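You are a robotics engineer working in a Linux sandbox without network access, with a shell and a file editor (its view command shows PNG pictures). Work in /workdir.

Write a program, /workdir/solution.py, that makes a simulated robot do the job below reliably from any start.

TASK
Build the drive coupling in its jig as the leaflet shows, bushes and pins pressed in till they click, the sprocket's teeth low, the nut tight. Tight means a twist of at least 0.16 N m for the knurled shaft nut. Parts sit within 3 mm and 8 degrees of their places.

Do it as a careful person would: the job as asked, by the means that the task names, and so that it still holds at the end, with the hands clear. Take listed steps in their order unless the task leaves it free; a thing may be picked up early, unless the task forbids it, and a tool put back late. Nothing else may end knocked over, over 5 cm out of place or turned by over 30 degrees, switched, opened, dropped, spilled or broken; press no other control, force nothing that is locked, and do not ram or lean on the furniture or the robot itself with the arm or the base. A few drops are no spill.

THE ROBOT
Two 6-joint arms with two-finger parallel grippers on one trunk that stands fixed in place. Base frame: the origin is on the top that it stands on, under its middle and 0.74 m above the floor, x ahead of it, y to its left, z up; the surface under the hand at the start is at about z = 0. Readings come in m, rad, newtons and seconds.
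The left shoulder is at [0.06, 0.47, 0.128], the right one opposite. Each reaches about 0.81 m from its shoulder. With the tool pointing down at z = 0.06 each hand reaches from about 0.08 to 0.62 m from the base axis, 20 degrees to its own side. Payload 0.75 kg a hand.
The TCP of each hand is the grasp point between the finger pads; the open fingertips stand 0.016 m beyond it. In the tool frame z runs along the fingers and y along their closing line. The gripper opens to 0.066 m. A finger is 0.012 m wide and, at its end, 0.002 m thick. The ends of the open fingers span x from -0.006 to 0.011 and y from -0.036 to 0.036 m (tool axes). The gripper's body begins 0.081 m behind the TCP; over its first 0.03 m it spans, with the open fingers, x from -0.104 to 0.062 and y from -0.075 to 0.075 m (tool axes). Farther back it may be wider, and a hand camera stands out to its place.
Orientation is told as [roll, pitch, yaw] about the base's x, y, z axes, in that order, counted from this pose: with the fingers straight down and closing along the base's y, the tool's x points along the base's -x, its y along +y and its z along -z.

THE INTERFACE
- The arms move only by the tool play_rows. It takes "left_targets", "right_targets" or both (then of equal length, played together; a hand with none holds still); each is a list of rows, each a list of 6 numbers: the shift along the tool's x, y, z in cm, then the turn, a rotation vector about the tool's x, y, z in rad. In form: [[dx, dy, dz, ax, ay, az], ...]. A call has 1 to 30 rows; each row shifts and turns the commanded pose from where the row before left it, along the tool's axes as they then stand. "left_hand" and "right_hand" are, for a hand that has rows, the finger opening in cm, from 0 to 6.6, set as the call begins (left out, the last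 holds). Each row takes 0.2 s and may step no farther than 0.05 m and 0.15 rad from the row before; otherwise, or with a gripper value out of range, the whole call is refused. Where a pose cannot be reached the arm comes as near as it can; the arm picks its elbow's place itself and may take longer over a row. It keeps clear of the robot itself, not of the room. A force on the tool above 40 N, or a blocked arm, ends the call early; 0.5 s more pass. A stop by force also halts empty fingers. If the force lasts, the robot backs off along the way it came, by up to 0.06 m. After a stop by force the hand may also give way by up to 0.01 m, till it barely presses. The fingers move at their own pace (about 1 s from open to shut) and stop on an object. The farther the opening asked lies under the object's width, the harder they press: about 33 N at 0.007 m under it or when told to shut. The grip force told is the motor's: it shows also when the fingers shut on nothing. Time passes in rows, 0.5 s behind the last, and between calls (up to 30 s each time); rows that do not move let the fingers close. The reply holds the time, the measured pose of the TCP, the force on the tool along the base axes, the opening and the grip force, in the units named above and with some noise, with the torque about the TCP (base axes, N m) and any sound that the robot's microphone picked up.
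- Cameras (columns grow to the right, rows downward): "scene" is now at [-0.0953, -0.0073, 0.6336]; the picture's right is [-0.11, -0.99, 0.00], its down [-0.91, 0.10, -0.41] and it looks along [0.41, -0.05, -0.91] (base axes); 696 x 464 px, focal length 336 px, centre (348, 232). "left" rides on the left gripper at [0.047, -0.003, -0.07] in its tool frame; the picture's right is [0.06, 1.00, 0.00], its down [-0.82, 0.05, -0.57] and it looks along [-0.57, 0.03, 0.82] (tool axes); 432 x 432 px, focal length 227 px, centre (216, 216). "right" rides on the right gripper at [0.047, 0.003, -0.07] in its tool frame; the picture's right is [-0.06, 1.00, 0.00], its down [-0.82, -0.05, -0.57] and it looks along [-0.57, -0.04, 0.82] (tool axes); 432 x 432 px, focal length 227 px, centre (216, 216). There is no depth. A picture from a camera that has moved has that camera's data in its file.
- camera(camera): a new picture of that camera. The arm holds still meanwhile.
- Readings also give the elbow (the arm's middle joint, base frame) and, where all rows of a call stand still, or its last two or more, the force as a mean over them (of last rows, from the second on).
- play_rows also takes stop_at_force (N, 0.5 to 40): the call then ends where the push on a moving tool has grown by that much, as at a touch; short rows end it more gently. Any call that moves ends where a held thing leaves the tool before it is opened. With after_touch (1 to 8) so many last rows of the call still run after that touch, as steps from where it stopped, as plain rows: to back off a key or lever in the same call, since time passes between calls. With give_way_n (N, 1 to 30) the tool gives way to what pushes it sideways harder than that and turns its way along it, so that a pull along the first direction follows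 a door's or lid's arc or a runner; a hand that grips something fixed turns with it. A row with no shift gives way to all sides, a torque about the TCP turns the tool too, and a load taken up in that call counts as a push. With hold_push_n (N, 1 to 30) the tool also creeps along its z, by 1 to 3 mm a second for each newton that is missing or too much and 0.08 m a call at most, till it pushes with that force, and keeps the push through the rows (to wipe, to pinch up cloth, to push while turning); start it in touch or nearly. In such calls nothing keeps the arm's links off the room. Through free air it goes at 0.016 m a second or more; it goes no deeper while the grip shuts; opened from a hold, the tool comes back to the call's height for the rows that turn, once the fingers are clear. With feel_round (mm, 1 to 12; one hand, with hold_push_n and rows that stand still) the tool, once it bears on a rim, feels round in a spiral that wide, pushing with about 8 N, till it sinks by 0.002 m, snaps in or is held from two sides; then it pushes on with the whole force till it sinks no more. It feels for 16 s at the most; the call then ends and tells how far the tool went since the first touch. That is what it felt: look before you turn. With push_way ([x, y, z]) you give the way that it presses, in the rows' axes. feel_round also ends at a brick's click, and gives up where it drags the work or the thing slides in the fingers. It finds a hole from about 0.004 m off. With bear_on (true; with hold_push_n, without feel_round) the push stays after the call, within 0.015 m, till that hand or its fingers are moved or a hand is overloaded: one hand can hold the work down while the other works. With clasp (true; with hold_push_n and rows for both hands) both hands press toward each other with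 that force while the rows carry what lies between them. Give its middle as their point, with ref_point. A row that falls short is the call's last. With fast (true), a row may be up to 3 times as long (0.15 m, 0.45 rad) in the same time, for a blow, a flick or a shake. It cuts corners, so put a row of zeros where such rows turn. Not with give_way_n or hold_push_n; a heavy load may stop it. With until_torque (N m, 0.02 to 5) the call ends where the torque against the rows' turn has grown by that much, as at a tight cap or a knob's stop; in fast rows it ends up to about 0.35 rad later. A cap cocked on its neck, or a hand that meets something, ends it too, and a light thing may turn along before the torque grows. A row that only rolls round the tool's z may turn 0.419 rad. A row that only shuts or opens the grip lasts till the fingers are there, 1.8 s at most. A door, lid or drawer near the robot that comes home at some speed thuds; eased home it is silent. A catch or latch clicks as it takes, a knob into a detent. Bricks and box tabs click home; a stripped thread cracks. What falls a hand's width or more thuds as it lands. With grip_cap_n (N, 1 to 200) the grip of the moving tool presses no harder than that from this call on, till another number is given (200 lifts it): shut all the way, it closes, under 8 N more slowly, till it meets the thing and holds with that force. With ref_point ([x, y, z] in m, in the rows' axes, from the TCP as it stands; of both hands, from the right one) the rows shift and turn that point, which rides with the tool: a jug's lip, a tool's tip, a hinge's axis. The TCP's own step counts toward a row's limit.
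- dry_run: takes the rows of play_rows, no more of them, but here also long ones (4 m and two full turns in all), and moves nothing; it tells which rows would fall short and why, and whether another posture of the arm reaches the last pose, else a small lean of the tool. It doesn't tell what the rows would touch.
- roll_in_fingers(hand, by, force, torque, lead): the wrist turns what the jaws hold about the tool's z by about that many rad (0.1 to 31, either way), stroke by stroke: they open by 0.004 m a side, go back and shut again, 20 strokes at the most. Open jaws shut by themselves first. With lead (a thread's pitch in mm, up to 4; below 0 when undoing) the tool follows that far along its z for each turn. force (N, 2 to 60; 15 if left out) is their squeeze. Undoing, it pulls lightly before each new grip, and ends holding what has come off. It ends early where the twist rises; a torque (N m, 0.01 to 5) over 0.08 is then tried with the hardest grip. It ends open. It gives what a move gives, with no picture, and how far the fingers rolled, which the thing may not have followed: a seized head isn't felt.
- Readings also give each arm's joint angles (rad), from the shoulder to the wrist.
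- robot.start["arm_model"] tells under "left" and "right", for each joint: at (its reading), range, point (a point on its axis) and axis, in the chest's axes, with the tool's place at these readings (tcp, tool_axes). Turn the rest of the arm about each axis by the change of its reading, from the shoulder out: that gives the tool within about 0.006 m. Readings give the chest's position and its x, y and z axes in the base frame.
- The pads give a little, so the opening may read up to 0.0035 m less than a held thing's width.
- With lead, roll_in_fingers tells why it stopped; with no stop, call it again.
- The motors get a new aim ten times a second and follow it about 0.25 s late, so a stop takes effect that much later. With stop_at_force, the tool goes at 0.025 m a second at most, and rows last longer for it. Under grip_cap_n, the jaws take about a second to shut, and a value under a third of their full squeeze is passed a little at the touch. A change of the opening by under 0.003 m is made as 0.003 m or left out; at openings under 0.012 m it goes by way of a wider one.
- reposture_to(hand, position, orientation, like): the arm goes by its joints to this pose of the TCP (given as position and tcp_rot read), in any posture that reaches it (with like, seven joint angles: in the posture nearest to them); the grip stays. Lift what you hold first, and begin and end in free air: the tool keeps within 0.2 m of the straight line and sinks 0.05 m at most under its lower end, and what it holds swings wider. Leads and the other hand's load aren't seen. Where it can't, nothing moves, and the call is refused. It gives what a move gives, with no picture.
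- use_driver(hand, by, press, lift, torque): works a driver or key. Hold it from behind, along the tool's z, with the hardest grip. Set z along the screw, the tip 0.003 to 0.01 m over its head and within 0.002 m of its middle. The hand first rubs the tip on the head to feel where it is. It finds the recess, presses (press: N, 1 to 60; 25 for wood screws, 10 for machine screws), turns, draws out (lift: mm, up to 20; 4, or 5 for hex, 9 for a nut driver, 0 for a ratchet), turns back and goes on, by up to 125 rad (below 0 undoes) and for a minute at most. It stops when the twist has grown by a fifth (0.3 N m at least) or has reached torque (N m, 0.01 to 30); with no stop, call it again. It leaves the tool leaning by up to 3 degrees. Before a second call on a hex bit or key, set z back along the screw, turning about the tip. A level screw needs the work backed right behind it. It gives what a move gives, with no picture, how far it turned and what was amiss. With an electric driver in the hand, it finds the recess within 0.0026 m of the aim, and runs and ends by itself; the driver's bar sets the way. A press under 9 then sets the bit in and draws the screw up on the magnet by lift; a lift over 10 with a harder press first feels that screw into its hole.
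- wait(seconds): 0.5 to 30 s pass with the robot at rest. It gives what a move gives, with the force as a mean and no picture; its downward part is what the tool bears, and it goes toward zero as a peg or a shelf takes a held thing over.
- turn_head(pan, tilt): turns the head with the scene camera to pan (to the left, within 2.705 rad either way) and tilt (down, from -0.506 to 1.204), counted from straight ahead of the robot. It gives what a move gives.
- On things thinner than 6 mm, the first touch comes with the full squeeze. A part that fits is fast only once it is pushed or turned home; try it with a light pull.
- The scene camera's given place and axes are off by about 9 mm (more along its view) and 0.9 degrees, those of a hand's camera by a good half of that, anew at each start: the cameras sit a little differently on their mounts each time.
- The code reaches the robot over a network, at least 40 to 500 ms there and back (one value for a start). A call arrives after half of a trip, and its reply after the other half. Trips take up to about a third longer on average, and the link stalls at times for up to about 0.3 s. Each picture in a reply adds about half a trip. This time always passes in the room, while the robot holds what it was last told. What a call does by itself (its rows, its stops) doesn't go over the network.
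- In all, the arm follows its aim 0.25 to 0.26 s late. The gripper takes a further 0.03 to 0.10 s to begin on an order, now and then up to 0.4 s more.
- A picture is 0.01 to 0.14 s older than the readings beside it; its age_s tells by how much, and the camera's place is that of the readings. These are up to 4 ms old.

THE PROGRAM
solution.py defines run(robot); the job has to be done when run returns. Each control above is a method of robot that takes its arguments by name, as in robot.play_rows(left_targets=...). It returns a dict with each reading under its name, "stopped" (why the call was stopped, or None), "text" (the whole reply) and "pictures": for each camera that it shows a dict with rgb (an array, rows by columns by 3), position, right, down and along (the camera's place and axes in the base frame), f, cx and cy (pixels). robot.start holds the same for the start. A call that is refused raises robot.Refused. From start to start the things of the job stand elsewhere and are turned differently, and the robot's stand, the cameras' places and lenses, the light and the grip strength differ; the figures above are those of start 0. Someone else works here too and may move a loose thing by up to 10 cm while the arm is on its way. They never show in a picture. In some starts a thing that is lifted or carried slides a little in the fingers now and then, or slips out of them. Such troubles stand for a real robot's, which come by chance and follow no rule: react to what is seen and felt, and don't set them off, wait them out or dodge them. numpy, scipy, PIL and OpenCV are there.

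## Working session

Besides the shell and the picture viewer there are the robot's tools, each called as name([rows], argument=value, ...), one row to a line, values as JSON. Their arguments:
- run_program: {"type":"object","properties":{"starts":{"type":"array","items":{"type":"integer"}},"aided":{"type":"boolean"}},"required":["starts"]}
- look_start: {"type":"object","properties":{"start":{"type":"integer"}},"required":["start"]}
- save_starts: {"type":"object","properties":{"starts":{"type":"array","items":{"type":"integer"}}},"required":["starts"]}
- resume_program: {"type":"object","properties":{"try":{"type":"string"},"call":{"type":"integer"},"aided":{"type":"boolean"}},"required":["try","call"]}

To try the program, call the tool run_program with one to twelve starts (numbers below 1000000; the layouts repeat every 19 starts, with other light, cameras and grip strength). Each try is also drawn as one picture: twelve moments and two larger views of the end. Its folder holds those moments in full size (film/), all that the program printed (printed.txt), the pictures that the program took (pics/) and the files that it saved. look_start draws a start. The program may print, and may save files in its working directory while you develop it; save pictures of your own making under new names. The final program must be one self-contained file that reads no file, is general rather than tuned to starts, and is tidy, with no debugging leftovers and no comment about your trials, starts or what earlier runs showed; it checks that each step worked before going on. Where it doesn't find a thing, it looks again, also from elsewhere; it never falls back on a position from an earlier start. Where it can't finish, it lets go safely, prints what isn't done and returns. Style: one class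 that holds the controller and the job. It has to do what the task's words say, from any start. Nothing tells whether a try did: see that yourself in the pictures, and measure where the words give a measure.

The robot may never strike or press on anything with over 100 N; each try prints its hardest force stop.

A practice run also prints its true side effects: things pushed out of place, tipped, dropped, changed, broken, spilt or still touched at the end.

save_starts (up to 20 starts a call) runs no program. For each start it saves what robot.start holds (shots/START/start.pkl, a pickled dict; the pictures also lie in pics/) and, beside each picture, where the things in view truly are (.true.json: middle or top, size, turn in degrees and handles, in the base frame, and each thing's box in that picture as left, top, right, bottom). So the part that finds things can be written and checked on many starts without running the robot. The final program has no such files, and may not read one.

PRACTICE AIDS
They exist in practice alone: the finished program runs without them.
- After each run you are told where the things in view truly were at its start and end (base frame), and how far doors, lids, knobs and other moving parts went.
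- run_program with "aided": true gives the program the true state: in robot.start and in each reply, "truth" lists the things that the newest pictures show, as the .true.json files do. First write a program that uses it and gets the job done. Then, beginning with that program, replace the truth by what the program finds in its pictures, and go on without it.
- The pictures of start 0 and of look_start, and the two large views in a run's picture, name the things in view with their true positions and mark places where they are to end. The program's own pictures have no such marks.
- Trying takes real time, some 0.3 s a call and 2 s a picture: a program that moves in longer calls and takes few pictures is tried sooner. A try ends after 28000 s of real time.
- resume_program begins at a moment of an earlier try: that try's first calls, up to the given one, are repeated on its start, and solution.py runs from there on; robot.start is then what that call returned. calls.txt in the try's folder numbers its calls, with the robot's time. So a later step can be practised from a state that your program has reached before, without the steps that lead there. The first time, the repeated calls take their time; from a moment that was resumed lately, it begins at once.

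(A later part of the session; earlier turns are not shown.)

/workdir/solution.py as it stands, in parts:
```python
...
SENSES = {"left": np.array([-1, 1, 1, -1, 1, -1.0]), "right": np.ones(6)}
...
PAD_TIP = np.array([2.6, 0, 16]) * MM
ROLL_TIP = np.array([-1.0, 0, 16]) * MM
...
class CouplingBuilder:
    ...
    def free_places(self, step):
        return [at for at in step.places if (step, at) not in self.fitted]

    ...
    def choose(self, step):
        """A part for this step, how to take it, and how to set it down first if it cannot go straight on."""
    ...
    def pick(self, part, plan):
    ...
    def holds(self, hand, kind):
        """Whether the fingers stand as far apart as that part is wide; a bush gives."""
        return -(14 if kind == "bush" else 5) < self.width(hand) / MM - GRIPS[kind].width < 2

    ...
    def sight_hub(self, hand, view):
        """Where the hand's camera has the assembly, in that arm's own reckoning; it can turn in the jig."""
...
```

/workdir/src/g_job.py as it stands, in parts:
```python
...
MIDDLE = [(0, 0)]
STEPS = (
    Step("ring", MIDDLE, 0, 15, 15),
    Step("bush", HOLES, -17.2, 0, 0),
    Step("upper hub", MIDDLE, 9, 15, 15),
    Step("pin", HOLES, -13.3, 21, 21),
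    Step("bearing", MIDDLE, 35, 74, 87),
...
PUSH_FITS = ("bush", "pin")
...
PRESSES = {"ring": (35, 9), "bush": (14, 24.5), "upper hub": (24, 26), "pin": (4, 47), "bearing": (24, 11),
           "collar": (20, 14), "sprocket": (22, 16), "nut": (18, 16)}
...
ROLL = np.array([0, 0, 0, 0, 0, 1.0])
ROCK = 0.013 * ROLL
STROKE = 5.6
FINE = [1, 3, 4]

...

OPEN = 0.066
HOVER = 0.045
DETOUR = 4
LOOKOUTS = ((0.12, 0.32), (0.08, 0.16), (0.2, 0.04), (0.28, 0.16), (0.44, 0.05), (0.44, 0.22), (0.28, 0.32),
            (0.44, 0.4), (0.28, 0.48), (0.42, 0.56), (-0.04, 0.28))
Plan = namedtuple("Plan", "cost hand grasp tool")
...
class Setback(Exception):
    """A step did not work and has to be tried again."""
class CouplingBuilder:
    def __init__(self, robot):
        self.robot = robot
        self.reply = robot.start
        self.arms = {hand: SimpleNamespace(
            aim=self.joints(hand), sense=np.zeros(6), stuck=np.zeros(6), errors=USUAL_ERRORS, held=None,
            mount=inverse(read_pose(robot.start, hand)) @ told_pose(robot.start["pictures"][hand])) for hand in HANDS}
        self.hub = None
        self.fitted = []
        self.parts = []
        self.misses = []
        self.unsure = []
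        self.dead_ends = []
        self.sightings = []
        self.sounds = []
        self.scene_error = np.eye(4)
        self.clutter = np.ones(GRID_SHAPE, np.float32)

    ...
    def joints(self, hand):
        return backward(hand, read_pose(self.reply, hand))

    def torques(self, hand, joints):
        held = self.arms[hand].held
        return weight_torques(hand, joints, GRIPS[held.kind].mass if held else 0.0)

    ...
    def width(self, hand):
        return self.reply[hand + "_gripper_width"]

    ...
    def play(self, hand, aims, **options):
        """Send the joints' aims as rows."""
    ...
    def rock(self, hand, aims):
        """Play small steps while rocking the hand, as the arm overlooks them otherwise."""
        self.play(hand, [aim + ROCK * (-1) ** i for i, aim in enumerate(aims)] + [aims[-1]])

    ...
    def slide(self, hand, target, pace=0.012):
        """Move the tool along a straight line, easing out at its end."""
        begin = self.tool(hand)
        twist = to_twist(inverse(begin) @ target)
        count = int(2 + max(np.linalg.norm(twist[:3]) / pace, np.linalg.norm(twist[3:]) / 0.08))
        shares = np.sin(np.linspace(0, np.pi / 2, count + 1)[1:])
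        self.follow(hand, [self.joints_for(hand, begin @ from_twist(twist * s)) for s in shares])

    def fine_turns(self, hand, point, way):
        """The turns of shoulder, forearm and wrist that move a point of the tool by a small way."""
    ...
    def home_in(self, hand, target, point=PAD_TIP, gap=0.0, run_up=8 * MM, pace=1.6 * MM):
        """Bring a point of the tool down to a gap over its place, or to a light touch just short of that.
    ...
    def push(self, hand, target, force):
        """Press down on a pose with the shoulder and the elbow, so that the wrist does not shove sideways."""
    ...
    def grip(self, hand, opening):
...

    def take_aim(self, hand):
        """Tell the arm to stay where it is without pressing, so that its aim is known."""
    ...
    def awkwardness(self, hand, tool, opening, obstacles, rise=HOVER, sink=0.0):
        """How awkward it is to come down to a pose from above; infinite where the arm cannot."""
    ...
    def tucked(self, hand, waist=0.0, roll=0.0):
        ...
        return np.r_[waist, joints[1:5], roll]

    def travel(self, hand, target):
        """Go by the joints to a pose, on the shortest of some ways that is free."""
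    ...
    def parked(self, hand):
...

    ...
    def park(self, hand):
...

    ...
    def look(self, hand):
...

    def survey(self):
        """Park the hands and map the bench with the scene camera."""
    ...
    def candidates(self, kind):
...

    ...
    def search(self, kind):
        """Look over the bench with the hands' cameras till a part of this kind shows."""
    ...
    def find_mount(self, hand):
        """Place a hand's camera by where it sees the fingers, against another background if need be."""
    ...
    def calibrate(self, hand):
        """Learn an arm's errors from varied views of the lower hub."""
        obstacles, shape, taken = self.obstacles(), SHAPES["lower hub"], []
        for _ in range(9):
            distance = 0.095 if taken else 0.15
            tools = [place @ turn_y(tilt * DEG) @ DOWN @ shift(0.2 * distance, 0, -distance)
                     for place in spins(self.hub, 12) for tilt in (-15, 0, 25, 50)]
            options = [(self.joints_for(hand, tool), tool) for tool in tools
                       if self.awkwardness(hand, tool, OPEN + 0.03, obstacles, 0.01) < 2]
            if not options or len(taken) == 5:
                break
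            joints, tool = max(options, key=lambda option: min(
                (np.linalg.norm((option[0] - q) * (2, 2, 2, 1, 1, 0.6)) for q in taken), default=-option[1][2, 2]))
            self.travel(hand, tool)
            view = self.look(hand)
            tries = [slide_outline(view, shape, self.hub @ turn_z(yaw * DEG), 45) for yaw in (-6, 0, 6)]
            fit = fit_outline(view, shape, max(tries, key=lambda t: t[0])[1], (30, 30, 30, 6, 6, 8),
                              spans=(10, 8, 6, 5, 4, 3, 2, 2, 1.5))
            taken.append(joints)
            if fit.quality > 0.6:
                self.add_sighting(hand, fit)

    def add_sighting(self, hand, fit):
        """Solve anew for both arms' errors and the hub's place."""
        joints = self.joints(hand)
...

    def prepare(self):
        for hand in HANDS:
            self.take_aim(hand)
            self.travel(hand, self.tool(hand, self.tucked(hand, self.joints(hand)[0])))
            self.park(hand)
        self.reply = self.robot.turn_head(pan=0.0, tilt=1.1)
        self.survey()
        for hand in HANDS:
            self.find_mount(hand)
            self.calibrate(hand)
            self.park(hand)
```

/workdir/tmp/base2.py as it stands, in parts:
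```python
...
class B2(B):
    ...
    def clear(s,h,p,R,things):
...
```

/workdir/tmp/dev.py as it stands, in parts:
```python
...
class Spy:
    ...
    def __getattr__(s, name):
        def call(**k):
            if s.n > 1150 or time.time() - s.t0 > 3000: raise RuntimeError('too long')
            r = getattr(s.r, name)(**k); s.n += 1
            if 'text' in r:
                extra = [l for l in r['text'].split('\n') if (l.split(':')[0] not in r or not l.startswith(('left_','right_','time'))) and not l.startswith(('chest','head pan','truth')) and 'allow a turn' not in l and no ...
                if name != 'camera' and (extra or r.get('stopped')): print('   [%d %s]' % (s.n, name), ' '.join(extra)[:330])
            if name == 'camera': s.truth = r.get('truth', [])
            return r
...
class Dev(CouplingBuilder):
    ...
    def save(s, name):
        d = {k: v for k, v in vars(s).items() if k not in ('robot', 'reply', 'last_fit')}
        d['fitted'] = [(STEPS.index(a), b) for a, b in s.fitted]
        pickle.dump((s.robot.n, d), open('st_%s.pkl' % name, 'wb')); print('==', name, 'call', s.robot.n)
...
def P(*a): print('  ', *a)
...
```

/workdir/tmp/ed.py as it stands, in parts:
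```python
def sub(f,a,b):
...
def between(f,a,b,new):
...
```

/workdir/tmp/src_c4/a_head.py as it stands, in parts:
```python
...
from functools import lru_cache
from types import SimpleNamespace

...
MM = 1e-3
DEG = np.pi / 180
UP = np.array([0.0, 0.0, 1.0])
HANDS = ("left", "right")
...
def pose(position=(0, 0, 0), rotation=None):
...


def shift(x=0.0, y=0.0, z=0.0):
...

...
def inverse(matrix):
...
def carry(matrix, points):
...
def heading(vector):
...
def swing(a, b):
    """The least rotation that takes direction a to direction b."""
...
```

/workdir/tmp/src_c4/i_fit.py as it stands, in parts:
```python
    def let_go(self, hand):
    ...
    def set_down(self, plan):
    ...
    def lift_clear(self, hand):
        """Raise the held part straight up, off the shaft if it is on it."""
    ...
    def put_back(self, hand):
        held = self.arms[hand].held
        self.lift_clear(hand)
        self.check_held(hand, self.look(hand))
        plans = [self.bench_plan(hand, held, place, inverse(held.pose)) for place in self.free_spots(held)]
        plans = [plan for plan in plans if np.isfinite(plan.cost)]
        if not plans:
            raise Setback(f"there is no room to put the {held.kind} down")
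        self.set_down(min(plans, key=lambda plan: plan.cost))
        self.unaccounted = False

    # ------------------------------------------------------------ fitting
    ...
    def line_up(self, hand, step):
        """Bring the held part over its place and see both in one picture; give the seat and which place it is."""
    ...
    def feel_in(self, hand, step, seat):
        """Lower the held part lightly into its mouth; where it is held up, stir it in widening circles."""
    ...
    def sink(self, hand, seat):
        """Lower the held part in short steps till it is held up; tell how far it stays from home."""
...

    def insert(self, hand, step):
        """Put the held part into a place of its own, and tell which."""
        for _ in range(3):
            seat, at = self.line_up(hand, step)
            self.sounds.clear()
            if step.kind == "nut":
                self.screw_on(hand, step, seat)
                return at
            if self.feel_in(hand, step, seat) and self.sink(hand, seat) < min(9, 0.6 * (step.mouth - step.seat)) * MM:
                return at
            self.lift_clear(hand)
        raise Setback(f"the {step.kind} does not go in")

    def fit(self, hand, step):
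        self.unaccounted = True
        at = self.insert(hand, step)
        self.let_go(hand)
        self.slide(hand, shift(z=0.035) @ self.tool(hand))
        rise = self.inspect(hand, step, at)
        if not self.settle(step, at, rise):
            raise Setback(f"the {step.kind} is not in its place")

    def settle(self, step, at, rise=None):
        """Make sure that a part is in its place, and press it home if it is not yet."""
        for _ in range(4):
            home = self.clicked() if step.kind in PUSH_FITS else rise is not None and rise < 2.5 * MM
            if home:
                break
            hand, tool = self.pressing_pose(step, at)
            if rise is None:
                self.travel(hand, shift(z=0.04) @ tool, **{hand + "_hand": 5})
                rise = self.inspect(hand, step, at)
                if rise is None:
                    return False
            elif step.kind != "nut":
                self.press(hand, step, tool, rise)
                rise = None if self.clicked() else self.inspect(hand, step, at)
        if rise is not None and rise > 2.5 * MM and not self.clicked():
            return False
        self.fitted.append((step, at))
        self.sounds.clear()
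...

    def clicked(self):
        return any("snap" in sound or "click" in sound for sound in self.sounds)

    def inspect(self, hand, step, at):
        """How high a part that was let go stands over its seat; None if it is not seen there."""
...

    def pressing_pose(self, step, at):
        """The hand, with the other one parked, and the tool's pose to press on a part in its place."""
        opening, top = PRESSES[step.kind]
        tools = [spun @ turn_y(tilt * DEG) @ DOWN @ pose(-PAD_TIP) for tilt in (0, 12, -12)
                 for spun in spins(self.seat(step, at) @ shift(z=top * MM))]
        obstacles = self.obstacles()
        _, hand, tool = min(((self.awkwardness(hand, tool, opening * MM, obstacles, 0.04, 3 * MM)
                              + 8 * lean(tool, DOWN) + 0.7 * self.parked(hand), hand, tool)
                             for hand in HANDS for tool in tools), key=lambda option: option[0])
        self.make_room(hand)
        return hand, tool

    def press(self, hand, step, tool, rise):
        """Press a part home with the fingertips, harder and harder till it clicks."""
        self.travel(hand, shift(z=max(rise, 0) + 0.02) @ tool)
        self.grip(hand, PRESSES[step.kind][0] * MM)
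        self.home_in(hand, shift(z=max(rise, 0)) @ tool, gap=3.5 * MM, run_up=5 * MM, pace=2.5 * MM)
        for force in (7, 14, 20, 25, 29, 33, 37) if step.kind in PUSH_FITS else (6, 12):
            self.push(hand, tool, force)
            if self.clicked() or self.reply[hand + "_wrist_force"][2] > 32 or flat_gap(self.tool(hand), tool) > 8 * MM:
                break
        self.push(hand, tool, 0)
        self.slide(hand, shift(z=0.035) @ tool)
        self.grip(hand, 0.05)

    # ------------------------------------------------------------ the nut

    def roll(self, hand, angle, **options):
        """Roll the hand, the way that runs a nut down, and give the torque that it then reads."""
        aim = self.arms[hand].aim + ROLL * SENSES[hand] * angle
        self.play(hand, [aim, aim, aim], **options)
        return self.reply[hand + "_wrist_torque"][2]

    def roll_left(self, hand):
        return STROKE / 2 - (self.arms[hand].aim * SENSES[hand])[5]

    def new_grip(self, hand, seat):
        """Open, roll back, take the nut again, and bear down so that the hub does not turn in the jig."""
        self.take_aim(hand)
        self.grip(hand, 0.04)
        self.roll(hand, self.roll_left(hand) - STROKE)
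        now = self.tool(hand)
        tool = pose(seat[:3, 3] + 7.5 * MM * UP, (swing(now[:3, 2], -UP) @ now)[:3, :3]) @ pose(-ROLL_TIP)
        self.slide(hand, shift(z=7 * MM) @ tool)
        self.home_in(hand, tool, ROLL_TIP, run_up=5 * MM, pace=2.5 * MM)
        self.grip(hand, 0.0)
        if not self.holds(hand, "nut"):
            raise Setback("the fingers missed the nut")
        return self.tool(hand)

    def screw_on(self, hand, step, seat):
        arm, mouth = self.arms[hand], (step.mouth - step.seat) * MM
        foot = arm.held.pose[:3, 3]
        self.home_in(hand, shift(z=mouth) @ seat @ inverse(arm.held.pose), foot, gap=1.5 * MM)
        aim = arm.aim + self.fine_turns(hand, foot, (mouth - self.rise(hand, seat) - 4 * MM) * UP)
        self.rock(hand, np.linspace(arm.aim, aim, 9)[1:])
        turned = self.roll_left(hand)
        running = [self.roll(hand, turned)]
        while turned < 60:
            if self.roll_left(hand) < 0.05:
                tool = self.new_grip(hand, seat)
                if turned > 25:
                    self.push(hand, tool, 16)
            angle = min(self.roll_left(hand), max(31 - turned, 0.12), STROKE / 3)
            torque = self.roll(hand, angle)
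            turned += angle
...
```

```bash
cd /workdir && cat > tmp/e1.py <<'E'
exec(open('/workdir/tmp/ed.py').read())
sub('i_fit.py','''        self.set_down(min(plans, key=lambda plan: plan.cost))
        self.unaccounted = False
''','''        self.set_down(min(plans, key=lambda plan: plan.cost))
        self.unsure.clear()
''')
between('i_fit.py','    def insert(','    def clicked(','''    def insert(self, hand, step):
        """Put the held part into a place of its own, and tell which."""
        held = self.arms[hand].held
        for _ in range(3):
            seat, at = self.line_up(hand, step)
            self.unsure = [(step, at)]
            self.sounds.clear()
            if step.kind == "nut":
                self.start_nut(hand, step, seat)
                return at
            if self.feel_in(hand, step, seat) and self.sink(hand, seat) < min(9, 0.6 * (step.mouth - step.seat)) * MM:
                return at
            held.jolted = True
            self.dead_ends.append((hand, seat @ inverse(held.pose)))
            self.lift_clear(hand)
        raise Setback(f"the {step.kind} does not go in")

    def fit(self, hand, step):
        at = self.insert(hand, step)
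        self.let_go(hand)
        self.slide(hand, shift(z=0.035) @ self.tool(hand))
        self.settle(step, at, self.inspect(hand, step, at))

    def settle(self, step, at, rise=None):
        """Make sure that a part is in its place, and bring it home if it is not yet."""
        for _ in range(4):
            if self.clicked() if step.kind in PUSH_FITS else self.is_home(step, rise):
                break
            hand, tool = self.pressing_pose(step, at)
            if rise is None:
                self.grip(hand, WIDE)
                self.travel(hand, shift(z=0.04) @ tool)
                rise = self.inspect(hand, step, at)
                if rise is None:
                    self.unsure.remove((step, at))
                    raise Setback(f"the {step.kind} is not in its place")
            else:
                if step.kind == "nut":
                    self.resume_nut(step, rise)
                else:
                    self.press(hand, step, tool, rise)
                rise = None if self.clicked() or step.kind == "nut" else self.inspect(hand, step, at)
        if not self.clicked() and not self.is_home(step, rise):
            raise Setback(f"the {step.kind} does not go home")
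        self.unsure.remove((step, at))
        self.fitted.append((step, at))
        self.sounds.clear()

    def is_home(self, step, rise):
        return rise is not None and rise < 2.5 * MM and (step.kind != "nut" or self.tight)

''')
sub('i_fit.py','''        _, hand, tool = min(((self.awkwardness(hand, tool, opening * MM, obstacles, 0.04, 3 * MM)
                              + 8 * lean''','''        _, hand, tool = min(((self.awkwardness(hand, tool, opening * MM, obstacles, 0.04, 3 * MM)
                              + min(self.awkwardness(hand, shift(z=0.03) @ tool, WIDE, obstacles, 0.01), 50)
                              + 8 * lean''')
sub('i_fit.py','''        self.travel(hand, shift(z=max(rise, 0) + 0.02) @ tool)
        self.grip(hand, PRESSES[step.kind][0] * MM)
''','''        self.grip(hand, PRESSES[step.kind][0] * MM)
        self.travel(hand, shift(z=max(rise, 0) + 0.02) @ tool)
''')
sub('i_fit.py','''        self.grip(hand, 0.05)
''','''        if not self.clicked():
            self.grip(hand, WIDE)
''')
between('i_fit.py','    # ------------------------------------------------------------ the nut',None,'''    # ------------------------------------------------------------ the nut

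    def roll(self, hand, angle):
        """Roll the hand, the way that runs a nut down, and give the torque that it then reads."""
        aim = self.arms[hand].aim + ROLL * SENSES[hand] * angle
        self.play(hand, [aim, aim, aim])
        return self.reply[hand + "_wrist_torque"][2]

    def roll_left(self, hand):
        return STROKE / 2 - (self.arms[hand].aim * SENSES[hand])[5]

    def new_grip(self, hand, seat):
        """Open, roll back and take the nut again."""
        self.take_aim(hand)
        self.grip(hand, 0.04)
        self.roll(hand, self.roll_left(hand) - STROKE)
        now = self.tool(hand)
        tool = pose(seat[:3, 3] + 8.5 * MM * UP, (swing(now[:3, 2], -UP) @ now)[:3, :3]) @ pose(-ROLL_TIP)
        self.slide(hand, shift(z=7 * MM) @ tool)
        self.home_in(hand, tool, ROLL_TIP, run_up=5 * MM, pace=2.5 * MM)
        self.grip(hand, 0.0)
        if not self.holds(hand, "nut"):
            raise Setback("the fingers missed the nut")
        return self.tool(hand)

    def start_nut(self, hand, step, seat):
        """Set the held nut on its thread with a light push, and screw it on."""
        arm, mouth = self.arms[hand], (step.mouth - step.seat) * MM
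        foot = arm.held.pose[:3, 3]
        self.home_in(hand, shift(z=mouth) @ seat @ inverse(arm.held.pose), foot, gap=1.5 * MM)
        aim = arm.aim + self.fine_turns(hand, foot, (mouth - self.rise(hand, seat) - 4 * MM) * UP)
        self.rock(hand, np.linspace(arm.aim, aim, 9)[1:])
        held, arm.held, angle = arm.held, None, self.roll_left(hand)
        self.run_down(hand, seat, THREAD - angle, [self.roll(hand, angle)])
        arm.held = held

    def resume_nut(self, step, rise):
        """Go on with a nut that stands on its thread."""
        hand, tool = self.pressing_pose(step, MIDDLE[0], tilts=(0,))
        self.grip(hand, 0.04)
        self.travel(hand, shift(z=0.03) @ tool)
        seat = self.sight_hub(hand, self.look(hand)) @ shift(z=step.seat * MM)
        self.roll(hand, self.roll_left(hand) - 1.5)
        idle = [self.roll(hand, 0.3) for _ in range(5)]
        self.run_down(hand, seat, min(rise / PITCH * 2 * np.pi, THREAD), idle)
        self.take_aim(hand)
        self.grip(hand, 0.04)
        self.slide(hand, shift(z=0.035) @ self.tool(hand))

    def run_down(self, hand, seat, to_go, torques):
        """Turn the nut till it is tight, in short steps over the last of about so many radians.

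        The torque counts from what the wrist reads while the nut runs free. The hand bears down
        meanwhile, since the hub would otherwise turn in the jig.
        """
        force, strained, tool = 17, 0, None
        while to_go > -20 and force < 30:
            slid = tool is not None and (carry(self.tool(hand), ROLL_TIP) - seat[:3, 3])[2] < MM
            if tool is None or slid or strained > 4 or self.roll_left(hand) < 0.05:
                force, strained = force + 5 * (strained > 4), 0
                tool = self.new_grip(hand, seat)
                if to_go < STROKE + 7:
                    self.push(hand, tool, force)
            angle = min(self.roll_left(hand), max(to_go - 7, 0.12), STROKE / 3)
            torques.append(self.roll(hand, angle))
            to_go -= angle
            twists = np.array(torques) - np.median(torques[:30])
            strained = strained + 1 if twists[-1] > 0.06 else 0
            if strained > 1 and (twists[-1] > TWIST + 0.06 or twists[-3:].min() > TWIST + 0.03):
                self.tight = True
                return
        raise Setback("the nut does not get tight")

    # ------------------------------------------------------------ the whole job

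    def attempt(self, step):
        """Try to get one part of this step into its place, or nearer to it."""
        if self.unsure:
            self.settle(*self.unsure[-1])
            return
        self.survey()
        if not self.candidates(step.kind):
            self.search(step.kind)
            self.survey()
        part, take, put = self.choose(step)
        self.pick(part, take)
        if put:
            self.set_down(put)
        else:
            self.fit(take.hand, step)

    def free_hands(self):
        """Get the hands free after a setback, putting back what they still hold."""
        for hand, arm in self.arms.items():
            if arm.held or not self.parked(hand):
                self.take_aim(hand)
                if arm.held and self.holds(hand, arm.held.kind):
                    self.put_back(hand)
                else:
                    arm.held = None
                    self.grip(hand, min(self.width(hand) + 0.012, OPEN))
                    self.slide(hand, shift(z=0.03) @ self.tool(hand))

    def persist(self, action, done, patience):
        """Repeat an action till it is done or has been tried so often; tell whether it is done."""
        troubled = False
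        for _ in range(patience):
            if done():
                break
            try:
                if troubled:
                    self.free_hands()
                troubled = False
                action()
            except (Setback, self.robot.Refused) as setback:
                print(f"Setback: {setback}.")
                troubled = True
        return done()

    def build(self):
        if self.persist(self.prepare, lambda: self.ready, 4):
            for step in STEPS:
                if not self.persist(lambda: self.attempt(step), lambda: not self.free_places(step),
                                    6 + 3 * len(step.places)):
                    break
        self.persist(self.withdraw, lambda: all(self.parked(hand) and not self.arms[hand].held for hand in HANDS), 3)
        missing = [f"{len(self.free_places(step))} x {step.kind}" for step in STEPS if self.free_places(step)]
        print(f"Not fitted: {', '.join(missing)}." if missing else "The coupling is built and its nut is tight.")

    def withdraw(self):
        self.free_hands()
        for hand in HANDS:
            self.park(hand)


def run(robot):
    CouplingBuilder(robot).build()
''')
sub('i_fit.py','def pressing_pose(self, step, at):','def pressing_pose(self, step, at, tilts=(0, 12, -12)):')
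sub('i_fit.py','for tilt in (0, 12, -12)\n','for tilt in tilts\n')
sub('g_job.py','''STROKE = 5.6
''','')
sub('g_job.py','''OPEN = 0.066
''','''# The nut: the twist that counts as tight (N m), its pitch, the turn that runs it down, and one stroke of the wrist.
TWIST, PITCH, THREAD, STROKE = 0.16, 1.5 * MM, 38, 5.6

OPEN = 0.066
WIDE = 0.05
''')
sub('g_job.py','''        self.hub = None
        self.fitted''','''        self.hub = None
        self.ready = False
        self.tight = False
        self.head_poses = cycle(HEAD_POSES)
        self.fitted''')
sub('g_job.py','''DETOUR = 4
''','''DETOUR = 4
HEAD_POSES = ((0.0, 1.1), (0.15, 1.0), (-0.15, 1.2))
''')
sub('a_head.py','from types import','from itertools import cycle\nfrom types import')
between('g_job.py','    def prepare(',None,'''    def prepare(self):
        """Find the jig, and calibrate the cameras and the arms."""
        for hand in HANDS:
            self.take_aim(hand)
            self.travel(hand, self.tool(hand, self.tucked(hand, self.joints(hand)[0])))
            self.park(hand)
        pan, tilt = next(self.head_poses)
        self.reply = self.robot.turn_head(pan=pan, tilt=tilt)
        self.survey()
        for hand in HANDS:
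            self.find_mount(hand)
            self.calibrate(hand)
            self.park(hand)
        self.ready = True
''')
sub('g_job.py','''            if fit.quality > 0.6:
                self.add_sighting(hand, fit)
''','''            if fit.quality > 0.6:
                self.add_sighting(hand, fit)
        if sum(sighting[0] == hand for sighting in self.sightings) < 3:
            raise Setback(f"the {hand} camera does not show the lower hub clearly")
''')
E
python3 tmp/e1.py; python3 - <<'E'
s=open('/workdir/tmp/dev.py').read()
s=s.replace("if k not in ('robot', 'reply', 'last_fit')","if k not in ('robot', 'reply', 'last_fit', 'head_poses')").replace("s.n > 1150","s.n > 1500").replace("time.time() - s.t0 > 3000","False")
s+='''
@hook
def _home_in(s, go, hand, target, point=PAD_TIP, gap=0.0, **k):
    s.home = (carry(target, point) + gap * UP, point, [])
    ok = False
    try: go(); ok = True
    finally:
        L = s.home[2]; s.home = None
        if not ok or L[-1][2] > 1: P('HOME', s.robot.n, ok, len(L), ' '.join('(%.1f %.1f %.1f F%.0f,%.0f,%.0f)' % tuple(l) for l in L[-6:]))
Dev.home = None
_old_play = Dev.play
def _play2(s, hand, aims, **k):
    _old_play(s, hand, aims, **k)
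    if s.home: s.home[2].append(np.r_[(carry(s.tool(hand), s.home[1]) - s.home[0]) * 1e3, s.reply[hand + '_wrist_force']])
Dev.play = _play2
@hook
def _run_down(s, go, hand, seat, to_go, torques):
    try: go()
    finally:
        m = np.median(torques[:30]); P('NUT n', len(torques), 'base %.2f' % m, (np.array(torques[-8:]) - m).round(2), 'tip %.1f' % ((carry(s.tool(hand), ROLL_TIP) - seat[:3, 3])[2] * 1e3), 'Fz', s.reply[hand + '_wrist_force'][2], 'hub yaw %.0f' % (heading(s.hub[:3, 0]) / DEG))
'''
open('/workdir/tmp/dev.py','w').write(s)
E
./mk.sh tmp/x4.py && python3 -c "
import ast;ast.parse(open('/workdir/solution.py').read())" && python3 -m pyflakes solution.py 2>&1 | head
```

```text
python3.13: No module named pyflakes
```

```bash
cd /workdir; ls; wc -l src/*.py; cat mk.sh; ls runs | tail -5
```

```text
mk.sh
o.sh
pics
runs
shots
solution.py
src
start0
tmp
   94 src/a_head.py
   86 src/b_parts.py
  255 src/c_vision.py
   67 src/d_arm.py
   94 src/e_find.py
   93 src/f_room.py
  504 src/g_job.py
  168 src/h_pick.py
  336 src/i_fit.py
 1697 total
#!/bin/bash
cd /workdir; python3 - "$@" <<'PY'
import sys,glob
parts=[open(f).read().strip('\n') for f in sorted(glob.glob('src/*.py'))]
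out=parts[0]
for p in parts[1:]: out+=('\n\n' if p.startswith('    ') else '\n\n\n')+p
out+='\n'
if len(sys.argv)>1: out+=open('tmp/dev.py').read()+open(sys.argv[1]).read()
compile(out,'solution.py','exec'); open('solution.py','w').write(out)
PY
027_start17
027_start18
027_start19
027_start20
027_start21
```

```bash
cd /workdir; cat src/a_head.py src/b_parts.py src/d_arm.py
```

```text
"""Build the drive coupling in its jig, in the leaflet's order.

The arms' joint errors and the hand cameras' mounts are calibrated on the lower hub and on
the fingers. Every part is then found, measured and checked by fitting its outline to pictures.
Poses are 4x4 matrices; lengths are in metres and angles in radians unless noted.
"""
from collections import namedtuple
from functools import lru_cache
from itertools import cycle
from types import SimpleNamespace

import cv2
import numpy as np
from scipy.ndimage import distance_transform_edt, map_coordinates
from scipy.optimize import least_squares
from scipy.spatial.transform import Rotation

MM = 1e-3
DEG = np.pi / 180
UP = np.array([0.0, 0.0, 1.0])
HANDS = ("left", "right")


# ---------------------------------------------------------------- poses

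def pose(position=(0, 0, 0), rotation=None):
    matrix = np.eye(4)
    matrix[:3, 3] = position
    if rotation is not None:
        matrix[:3, :3] = rotation
    return matrix


def shift(x=0.0, y=0.0, z=0.0):
    return pose((x, y, z))


def turn_y(angle):
    c, s = np.cos(angle), np.sin(angle)
    return np.array([[c, 0, s, 0], [0, 1, 0, 0], [-s, 0, c, 0], [0, 0, 0, 1.0]])


def turn_z(angle):
    c, s = np.cos(angle), np.sin(angle)
    return np.array([[c, -s, 0, 0], [s, c, 0, 0], [0, 0, 1, 0], [0, 0, 0, 1.0]])


def inverse(matrix):
    return pose(-matrix[:3, :3].T @ matrix[:3, 3], matrix[:3, :3].T)


def carry(matrix, points):
    return np.asarray(points) @ matrix[:3, :3].T + matrix[:3, 3]


def from_twist(twist):
    return pose(twist[:3], cv2.Rodrigues(np.array(twist[3:], float))[0])


def to_twist(matrix):
    return np.r_[matrix[:3, 3], Rotation.from_matrix(matrix[:3, :3]).as_rotvec()]


def adjoint(matrix):
    """The matrix that takes a twist from a frame to its parent."""
    rotation = matrix[:3, :3]
    return np.block([[rotation, np.cross(matrix[:3, 3], rotation.T).T], [np.zeros((3, 3)), rotation]])


def heading(vector):
    return float(np.arctan2(vector[1], vector[0]))


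def wrap(angle, period=2 * np.pi):
    return (angle + period / 2) % period - period / 2


def flat_gap(a, b):
    """Horizontal distance between two poses."""
    return float(np.hypot(*(a[:2, 3] - b[:2, 3])))


def lean(a, b):
    """Angle between the z axes of two poses."""
    return float(np.arccos(np.clip(a[:3, 2] @ b[:3, 2], -1, 1)))


def swing(a, b):
    """The least rotation that takes direction a to direction b."""
    axis = np.cross(a, b)
    size = np.linalg.norm(axis)
    return from_twist(np.r_[0, 0, 0, axis * np.arctan2(size, np.dot(a, b)) / max(size, 1e-12)])


# ---------------------------------------------------------------- parts

# A shape is a set of upright cylinders, plus circles drawn on their faces and straight edges.
# A cylinder's `edges` name those that show in a picture: t(op), b(ottom), s(ides).
# `squash` scales a soft shape along its y.
Solid = namedtuple("Solid", "radius bottom top edges x y")
Circle = namedtuple("Circle", "radius z x y facing")
Shape = namedtuple("Shape", "solids circles lines squash", defaults=((), (), 1.0))


def solid(radius, bottom, top, edges="tbs", at=(0, 0)):
    return Solid(radius * MM, bottom * MM, top * MM, edges, at[0] * MM, at[1] * MM)


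def circle(radius, z, at=(0, 0), facing=1):
    return Circle(radius * MM, z * MM, at[0] * MM, at[1] * MM, facing)


def bore(radius, top):
    return circle(radius, top), circle(radius, 0, facing=-1)


def raised(shape, z, at=(0, 0)):
    """The shape moved by so many millimetres."""
    dx, dy, dz = at[0] * MM, at[1] * MM, z * MM
    return Shape(
        tuple(s._replace(bottom=s.bottom + dz, top=s.top + dz, x=s.x + dx, y=s.y + dy) for s in shape.solids),
        tuple(c._replace(z=c.z + dz, x=c.x + dx, y=c.y + dy) for c in shape.circles))


def height(shape):
    return max(s.top for s in shape.solids)


def radius(shape):
    return max(s.radius for s in shape.solids)


HOLES = [(38 * np.cos(a), 38 * np.sin(a)) for a in np.pi / 4 + np.arange(4) * np.pi / 2]
HUB_FACE = 59 * MM

# The lower hub's origin is on its face; every other part's is under its foot.
SHAPES = {
    "lower hub": Shape((solid(54.9, -18, 0, "t"), solid(14.7, 0, 14.8, "t")),
                       tuple(circle(10.1, 0, at) for at in HOLES)),
    "upper hub": Shape((solid(54.9, 0, 12.2, "t"), solid(19, 12.2, 26.1), solid(8, 26.1, 65.3, "ts"),
                        solid(4.6, 65.3, 78.3, "ts")), tuple(circle(5.35, 12.2, at) for at in HOLES)),
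    "ring": Shape((solid(21.9, 0, 9),), bore(15.8, 9)),
    "bush": Shape((solid(9.7, 0, 16.5), solid(12.1, 16.5, 24.5)), bore(5.7, 24.5)),
    "pin": Shape((solid(4.4, 0, 34), solid(8.2, 34, 45.6, "bs"), solid(7.5, 45.6, 47, "t"))),
    "bearing": Shape((solid(17.4, 0, 11),), bore(8.5, 11) + bore(11.3, 11) + bore(15.5, 11)),
    "collar": Shape((solid(12.45, 0, 13.8),), bore(8.45, 13.8)),
    "sprocket": Shape((solid(23.3, 0, 5.2, ""), solid(15.2, 5.2, 16)), bore(8.65, 16)),
    "nut": Shape((solid(10, 0, 5), solid(14.3, 5, 16)), bore(5.55, 16)),
}
LOOSE = tuple(kind for kind in SHAPES if kind != "lower hub")
JIG = Shape((solid(60, -59, -49), solid(55, -18, 0), solid(15, 0, 15))
            + tuple(solid(18, -59, -49, at=(x, y)) for x in (-46, -23, 0, 23, 46) for y in (-58, -35, 35, 58)))


# How each part can rest on the bench: its pose over the spot under its middle. A part that
# lies points its top along x.
def standing(kind, inverted=False):
    return shift(z=height(SHAPES[kind])) @ turn_y(np.pi) if inverted else np.eye(4)


def lying(kind, slope, middle):
    return shift(z=middle * MM) @ turn_y(np.pi / 2 - slope * DEG) @ shift(z=-height(SHAPES[kind]) / 2)


STANCES = {kind: {"upright": standing(kind)} for kind in LOOSE}
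STANCES["pin"] = {"lying": lying("pin", 6, 7.3)}

# Corners of a finger's silhouette, from its outer edge round the tip to its inner edge; y
# counts from the pad.
FINGER = np.array([[13.3, 15.5, -15], [7.6, 0.28, 16], [-2.27, -0.08, 14.9], [-15.3, 3.6, -20]]) * MM


def finger_corners(opening):
    return [(FINGER + [0, opening / 2, 0]) * [1, side, 1] for side in (1, -1)]


def finger_shape(opening):
    return Shape((), lines=tuple((c[i], c[i + 1]) for c in finger_corners(opening) for i in range(3)))


# ---------------------------------------------------------------- arms

# Joints: waist, shoulder, elbow, forearm roll, wrist pitch, wrist roll.
SHOULDERS = {"left": np.array([0.06, 0.47, 0.1279]), "right": np.array([0.06, -0.47, 0.1279])}
SENSES = {"left": np.array([-1, 1, 1, -1, 1, -1.0]), "right": np.ones(6)}
UPPER_ARM, FOREARM, WRIST, ELBOW_BEND = 0.30586, 0.3, 0.1997, 0.19595
LOWEST = np.array([-3.0, -1.75, 0.36, -2.95, 0.3, -2.95])
HIGHEST = np.array([3.0, 1.16, 3.0, 2.95, 2.12, 2.95])
DOWN = turn_y(np.pi)


def links(hand, joints):
    """The frames of the six joints and of the tool."""
    q = joints * SENSES[hand]
    waist = pose(SHOULDERS[hand]) @ turn_z(q[0])
    shoulder = waist @ turn_y(q[1] + ELBOW_BEND)
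    elbow = shoulder @ shift(z=UPPER_ARM) @ turn_y(q[2] - ELBOW_BEND)
    forearm = elbow @ shift(z=FOREARM) @ turn_z(q[3])
    wrist = forearm @ turn_y(q[4])
    palm = wrist @ turn_z(q[5])
    return waist, shoulder, elbow, forearm, wrist, palm, palm @ shift(z=WRIST)


def forward(hand, joints):
    return links(hand, joints)[-1]


def backward(hand, tool):
    """The joints that give a tool pose; the elbow is straight if it is out of reach."""
    wrist = tool[:3, 3] - WRIST * tool[:3, 2] - SHOULDERS[hand]
    bend = np.arccos(np.clip((wrist @ wrist - UPPER_ARM ** 2 - FOREARM ** 2) / (2 * UPPER_ARM * FOREARM), -1, 1))
    rise = np.arctan2(np.hypot(*wrist[:2]), wrist[2]) - np.arctan2(FOREARM * np.sin(bend),
                                                                   UPPER_ARM + FOREARM * np.cos(bend))
    rest = (turn_z(heading(wrist)) @ turn_y(rise + bend)).T[:3, :3] @ tool[:3, :3]
    return SENSES[hand] * [heading(wrist), rise - ELBOW_BEND, bend + ELBOW_BEND, heading(rest[:, 2]),
                           np.arccos(np.clip(rest[2, 2], -1, 1)), np.arctan2(rest[2, 1], -rest[2, 0])]


def leeway(joints):
    """How far the joints are inside their ranges."""
    return float(min((joints - LOWEST).min(), (HIGHEST - joints).min()))


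def joint_axes(hand, frames):
    return np.array([f[:3, i] for f, i in zip(frames, (2, 1, 1, 2, 1, 2))]) * SENSES[hand][:, None]


def leverage(hand, joints):
    """Torque on each joint for a force and torque at the TCP."""
    frames = links(hand, joints)
    axes = joint_axes(hand, frames)
    return np.c_[np.cross(axes, [frames[-1][:3, 3] - f[:3, 3] for f in frames[:6]]), axes]


def weight_torques(hand, joints, load=0.0):
    frames = links(hand, joints)
    axes, origins = joint_axes(hand, frames), np.array([f[:3, 3] for f in frames[:6]])
    torques = np.zeros(6)
    for link, mass, middle in ((1, 0.8, (0, 0, 0.2)), (2, 0.75, (0, 0, 0.17)), (5, 0.7, (-0.005, 0, 0.08)),
                               (5, load, (0, 0, WRIST))):
        arms = carry(frames[link], middle) - origins[:link + 1]
        torques[:link + 1] -= 9.81 * mass * (arms[:, 1] * axes[:link + 1, 0] - arms[:, 0] * axes[:link + 1, 1])
    return torques


def read_pose(reply, hand):
    return pose(reply[hand + "_position"], Rotation.from_euler("xyz", reply[hand + "_tcp_rot"]).as_matrix()) @ DOWN
```

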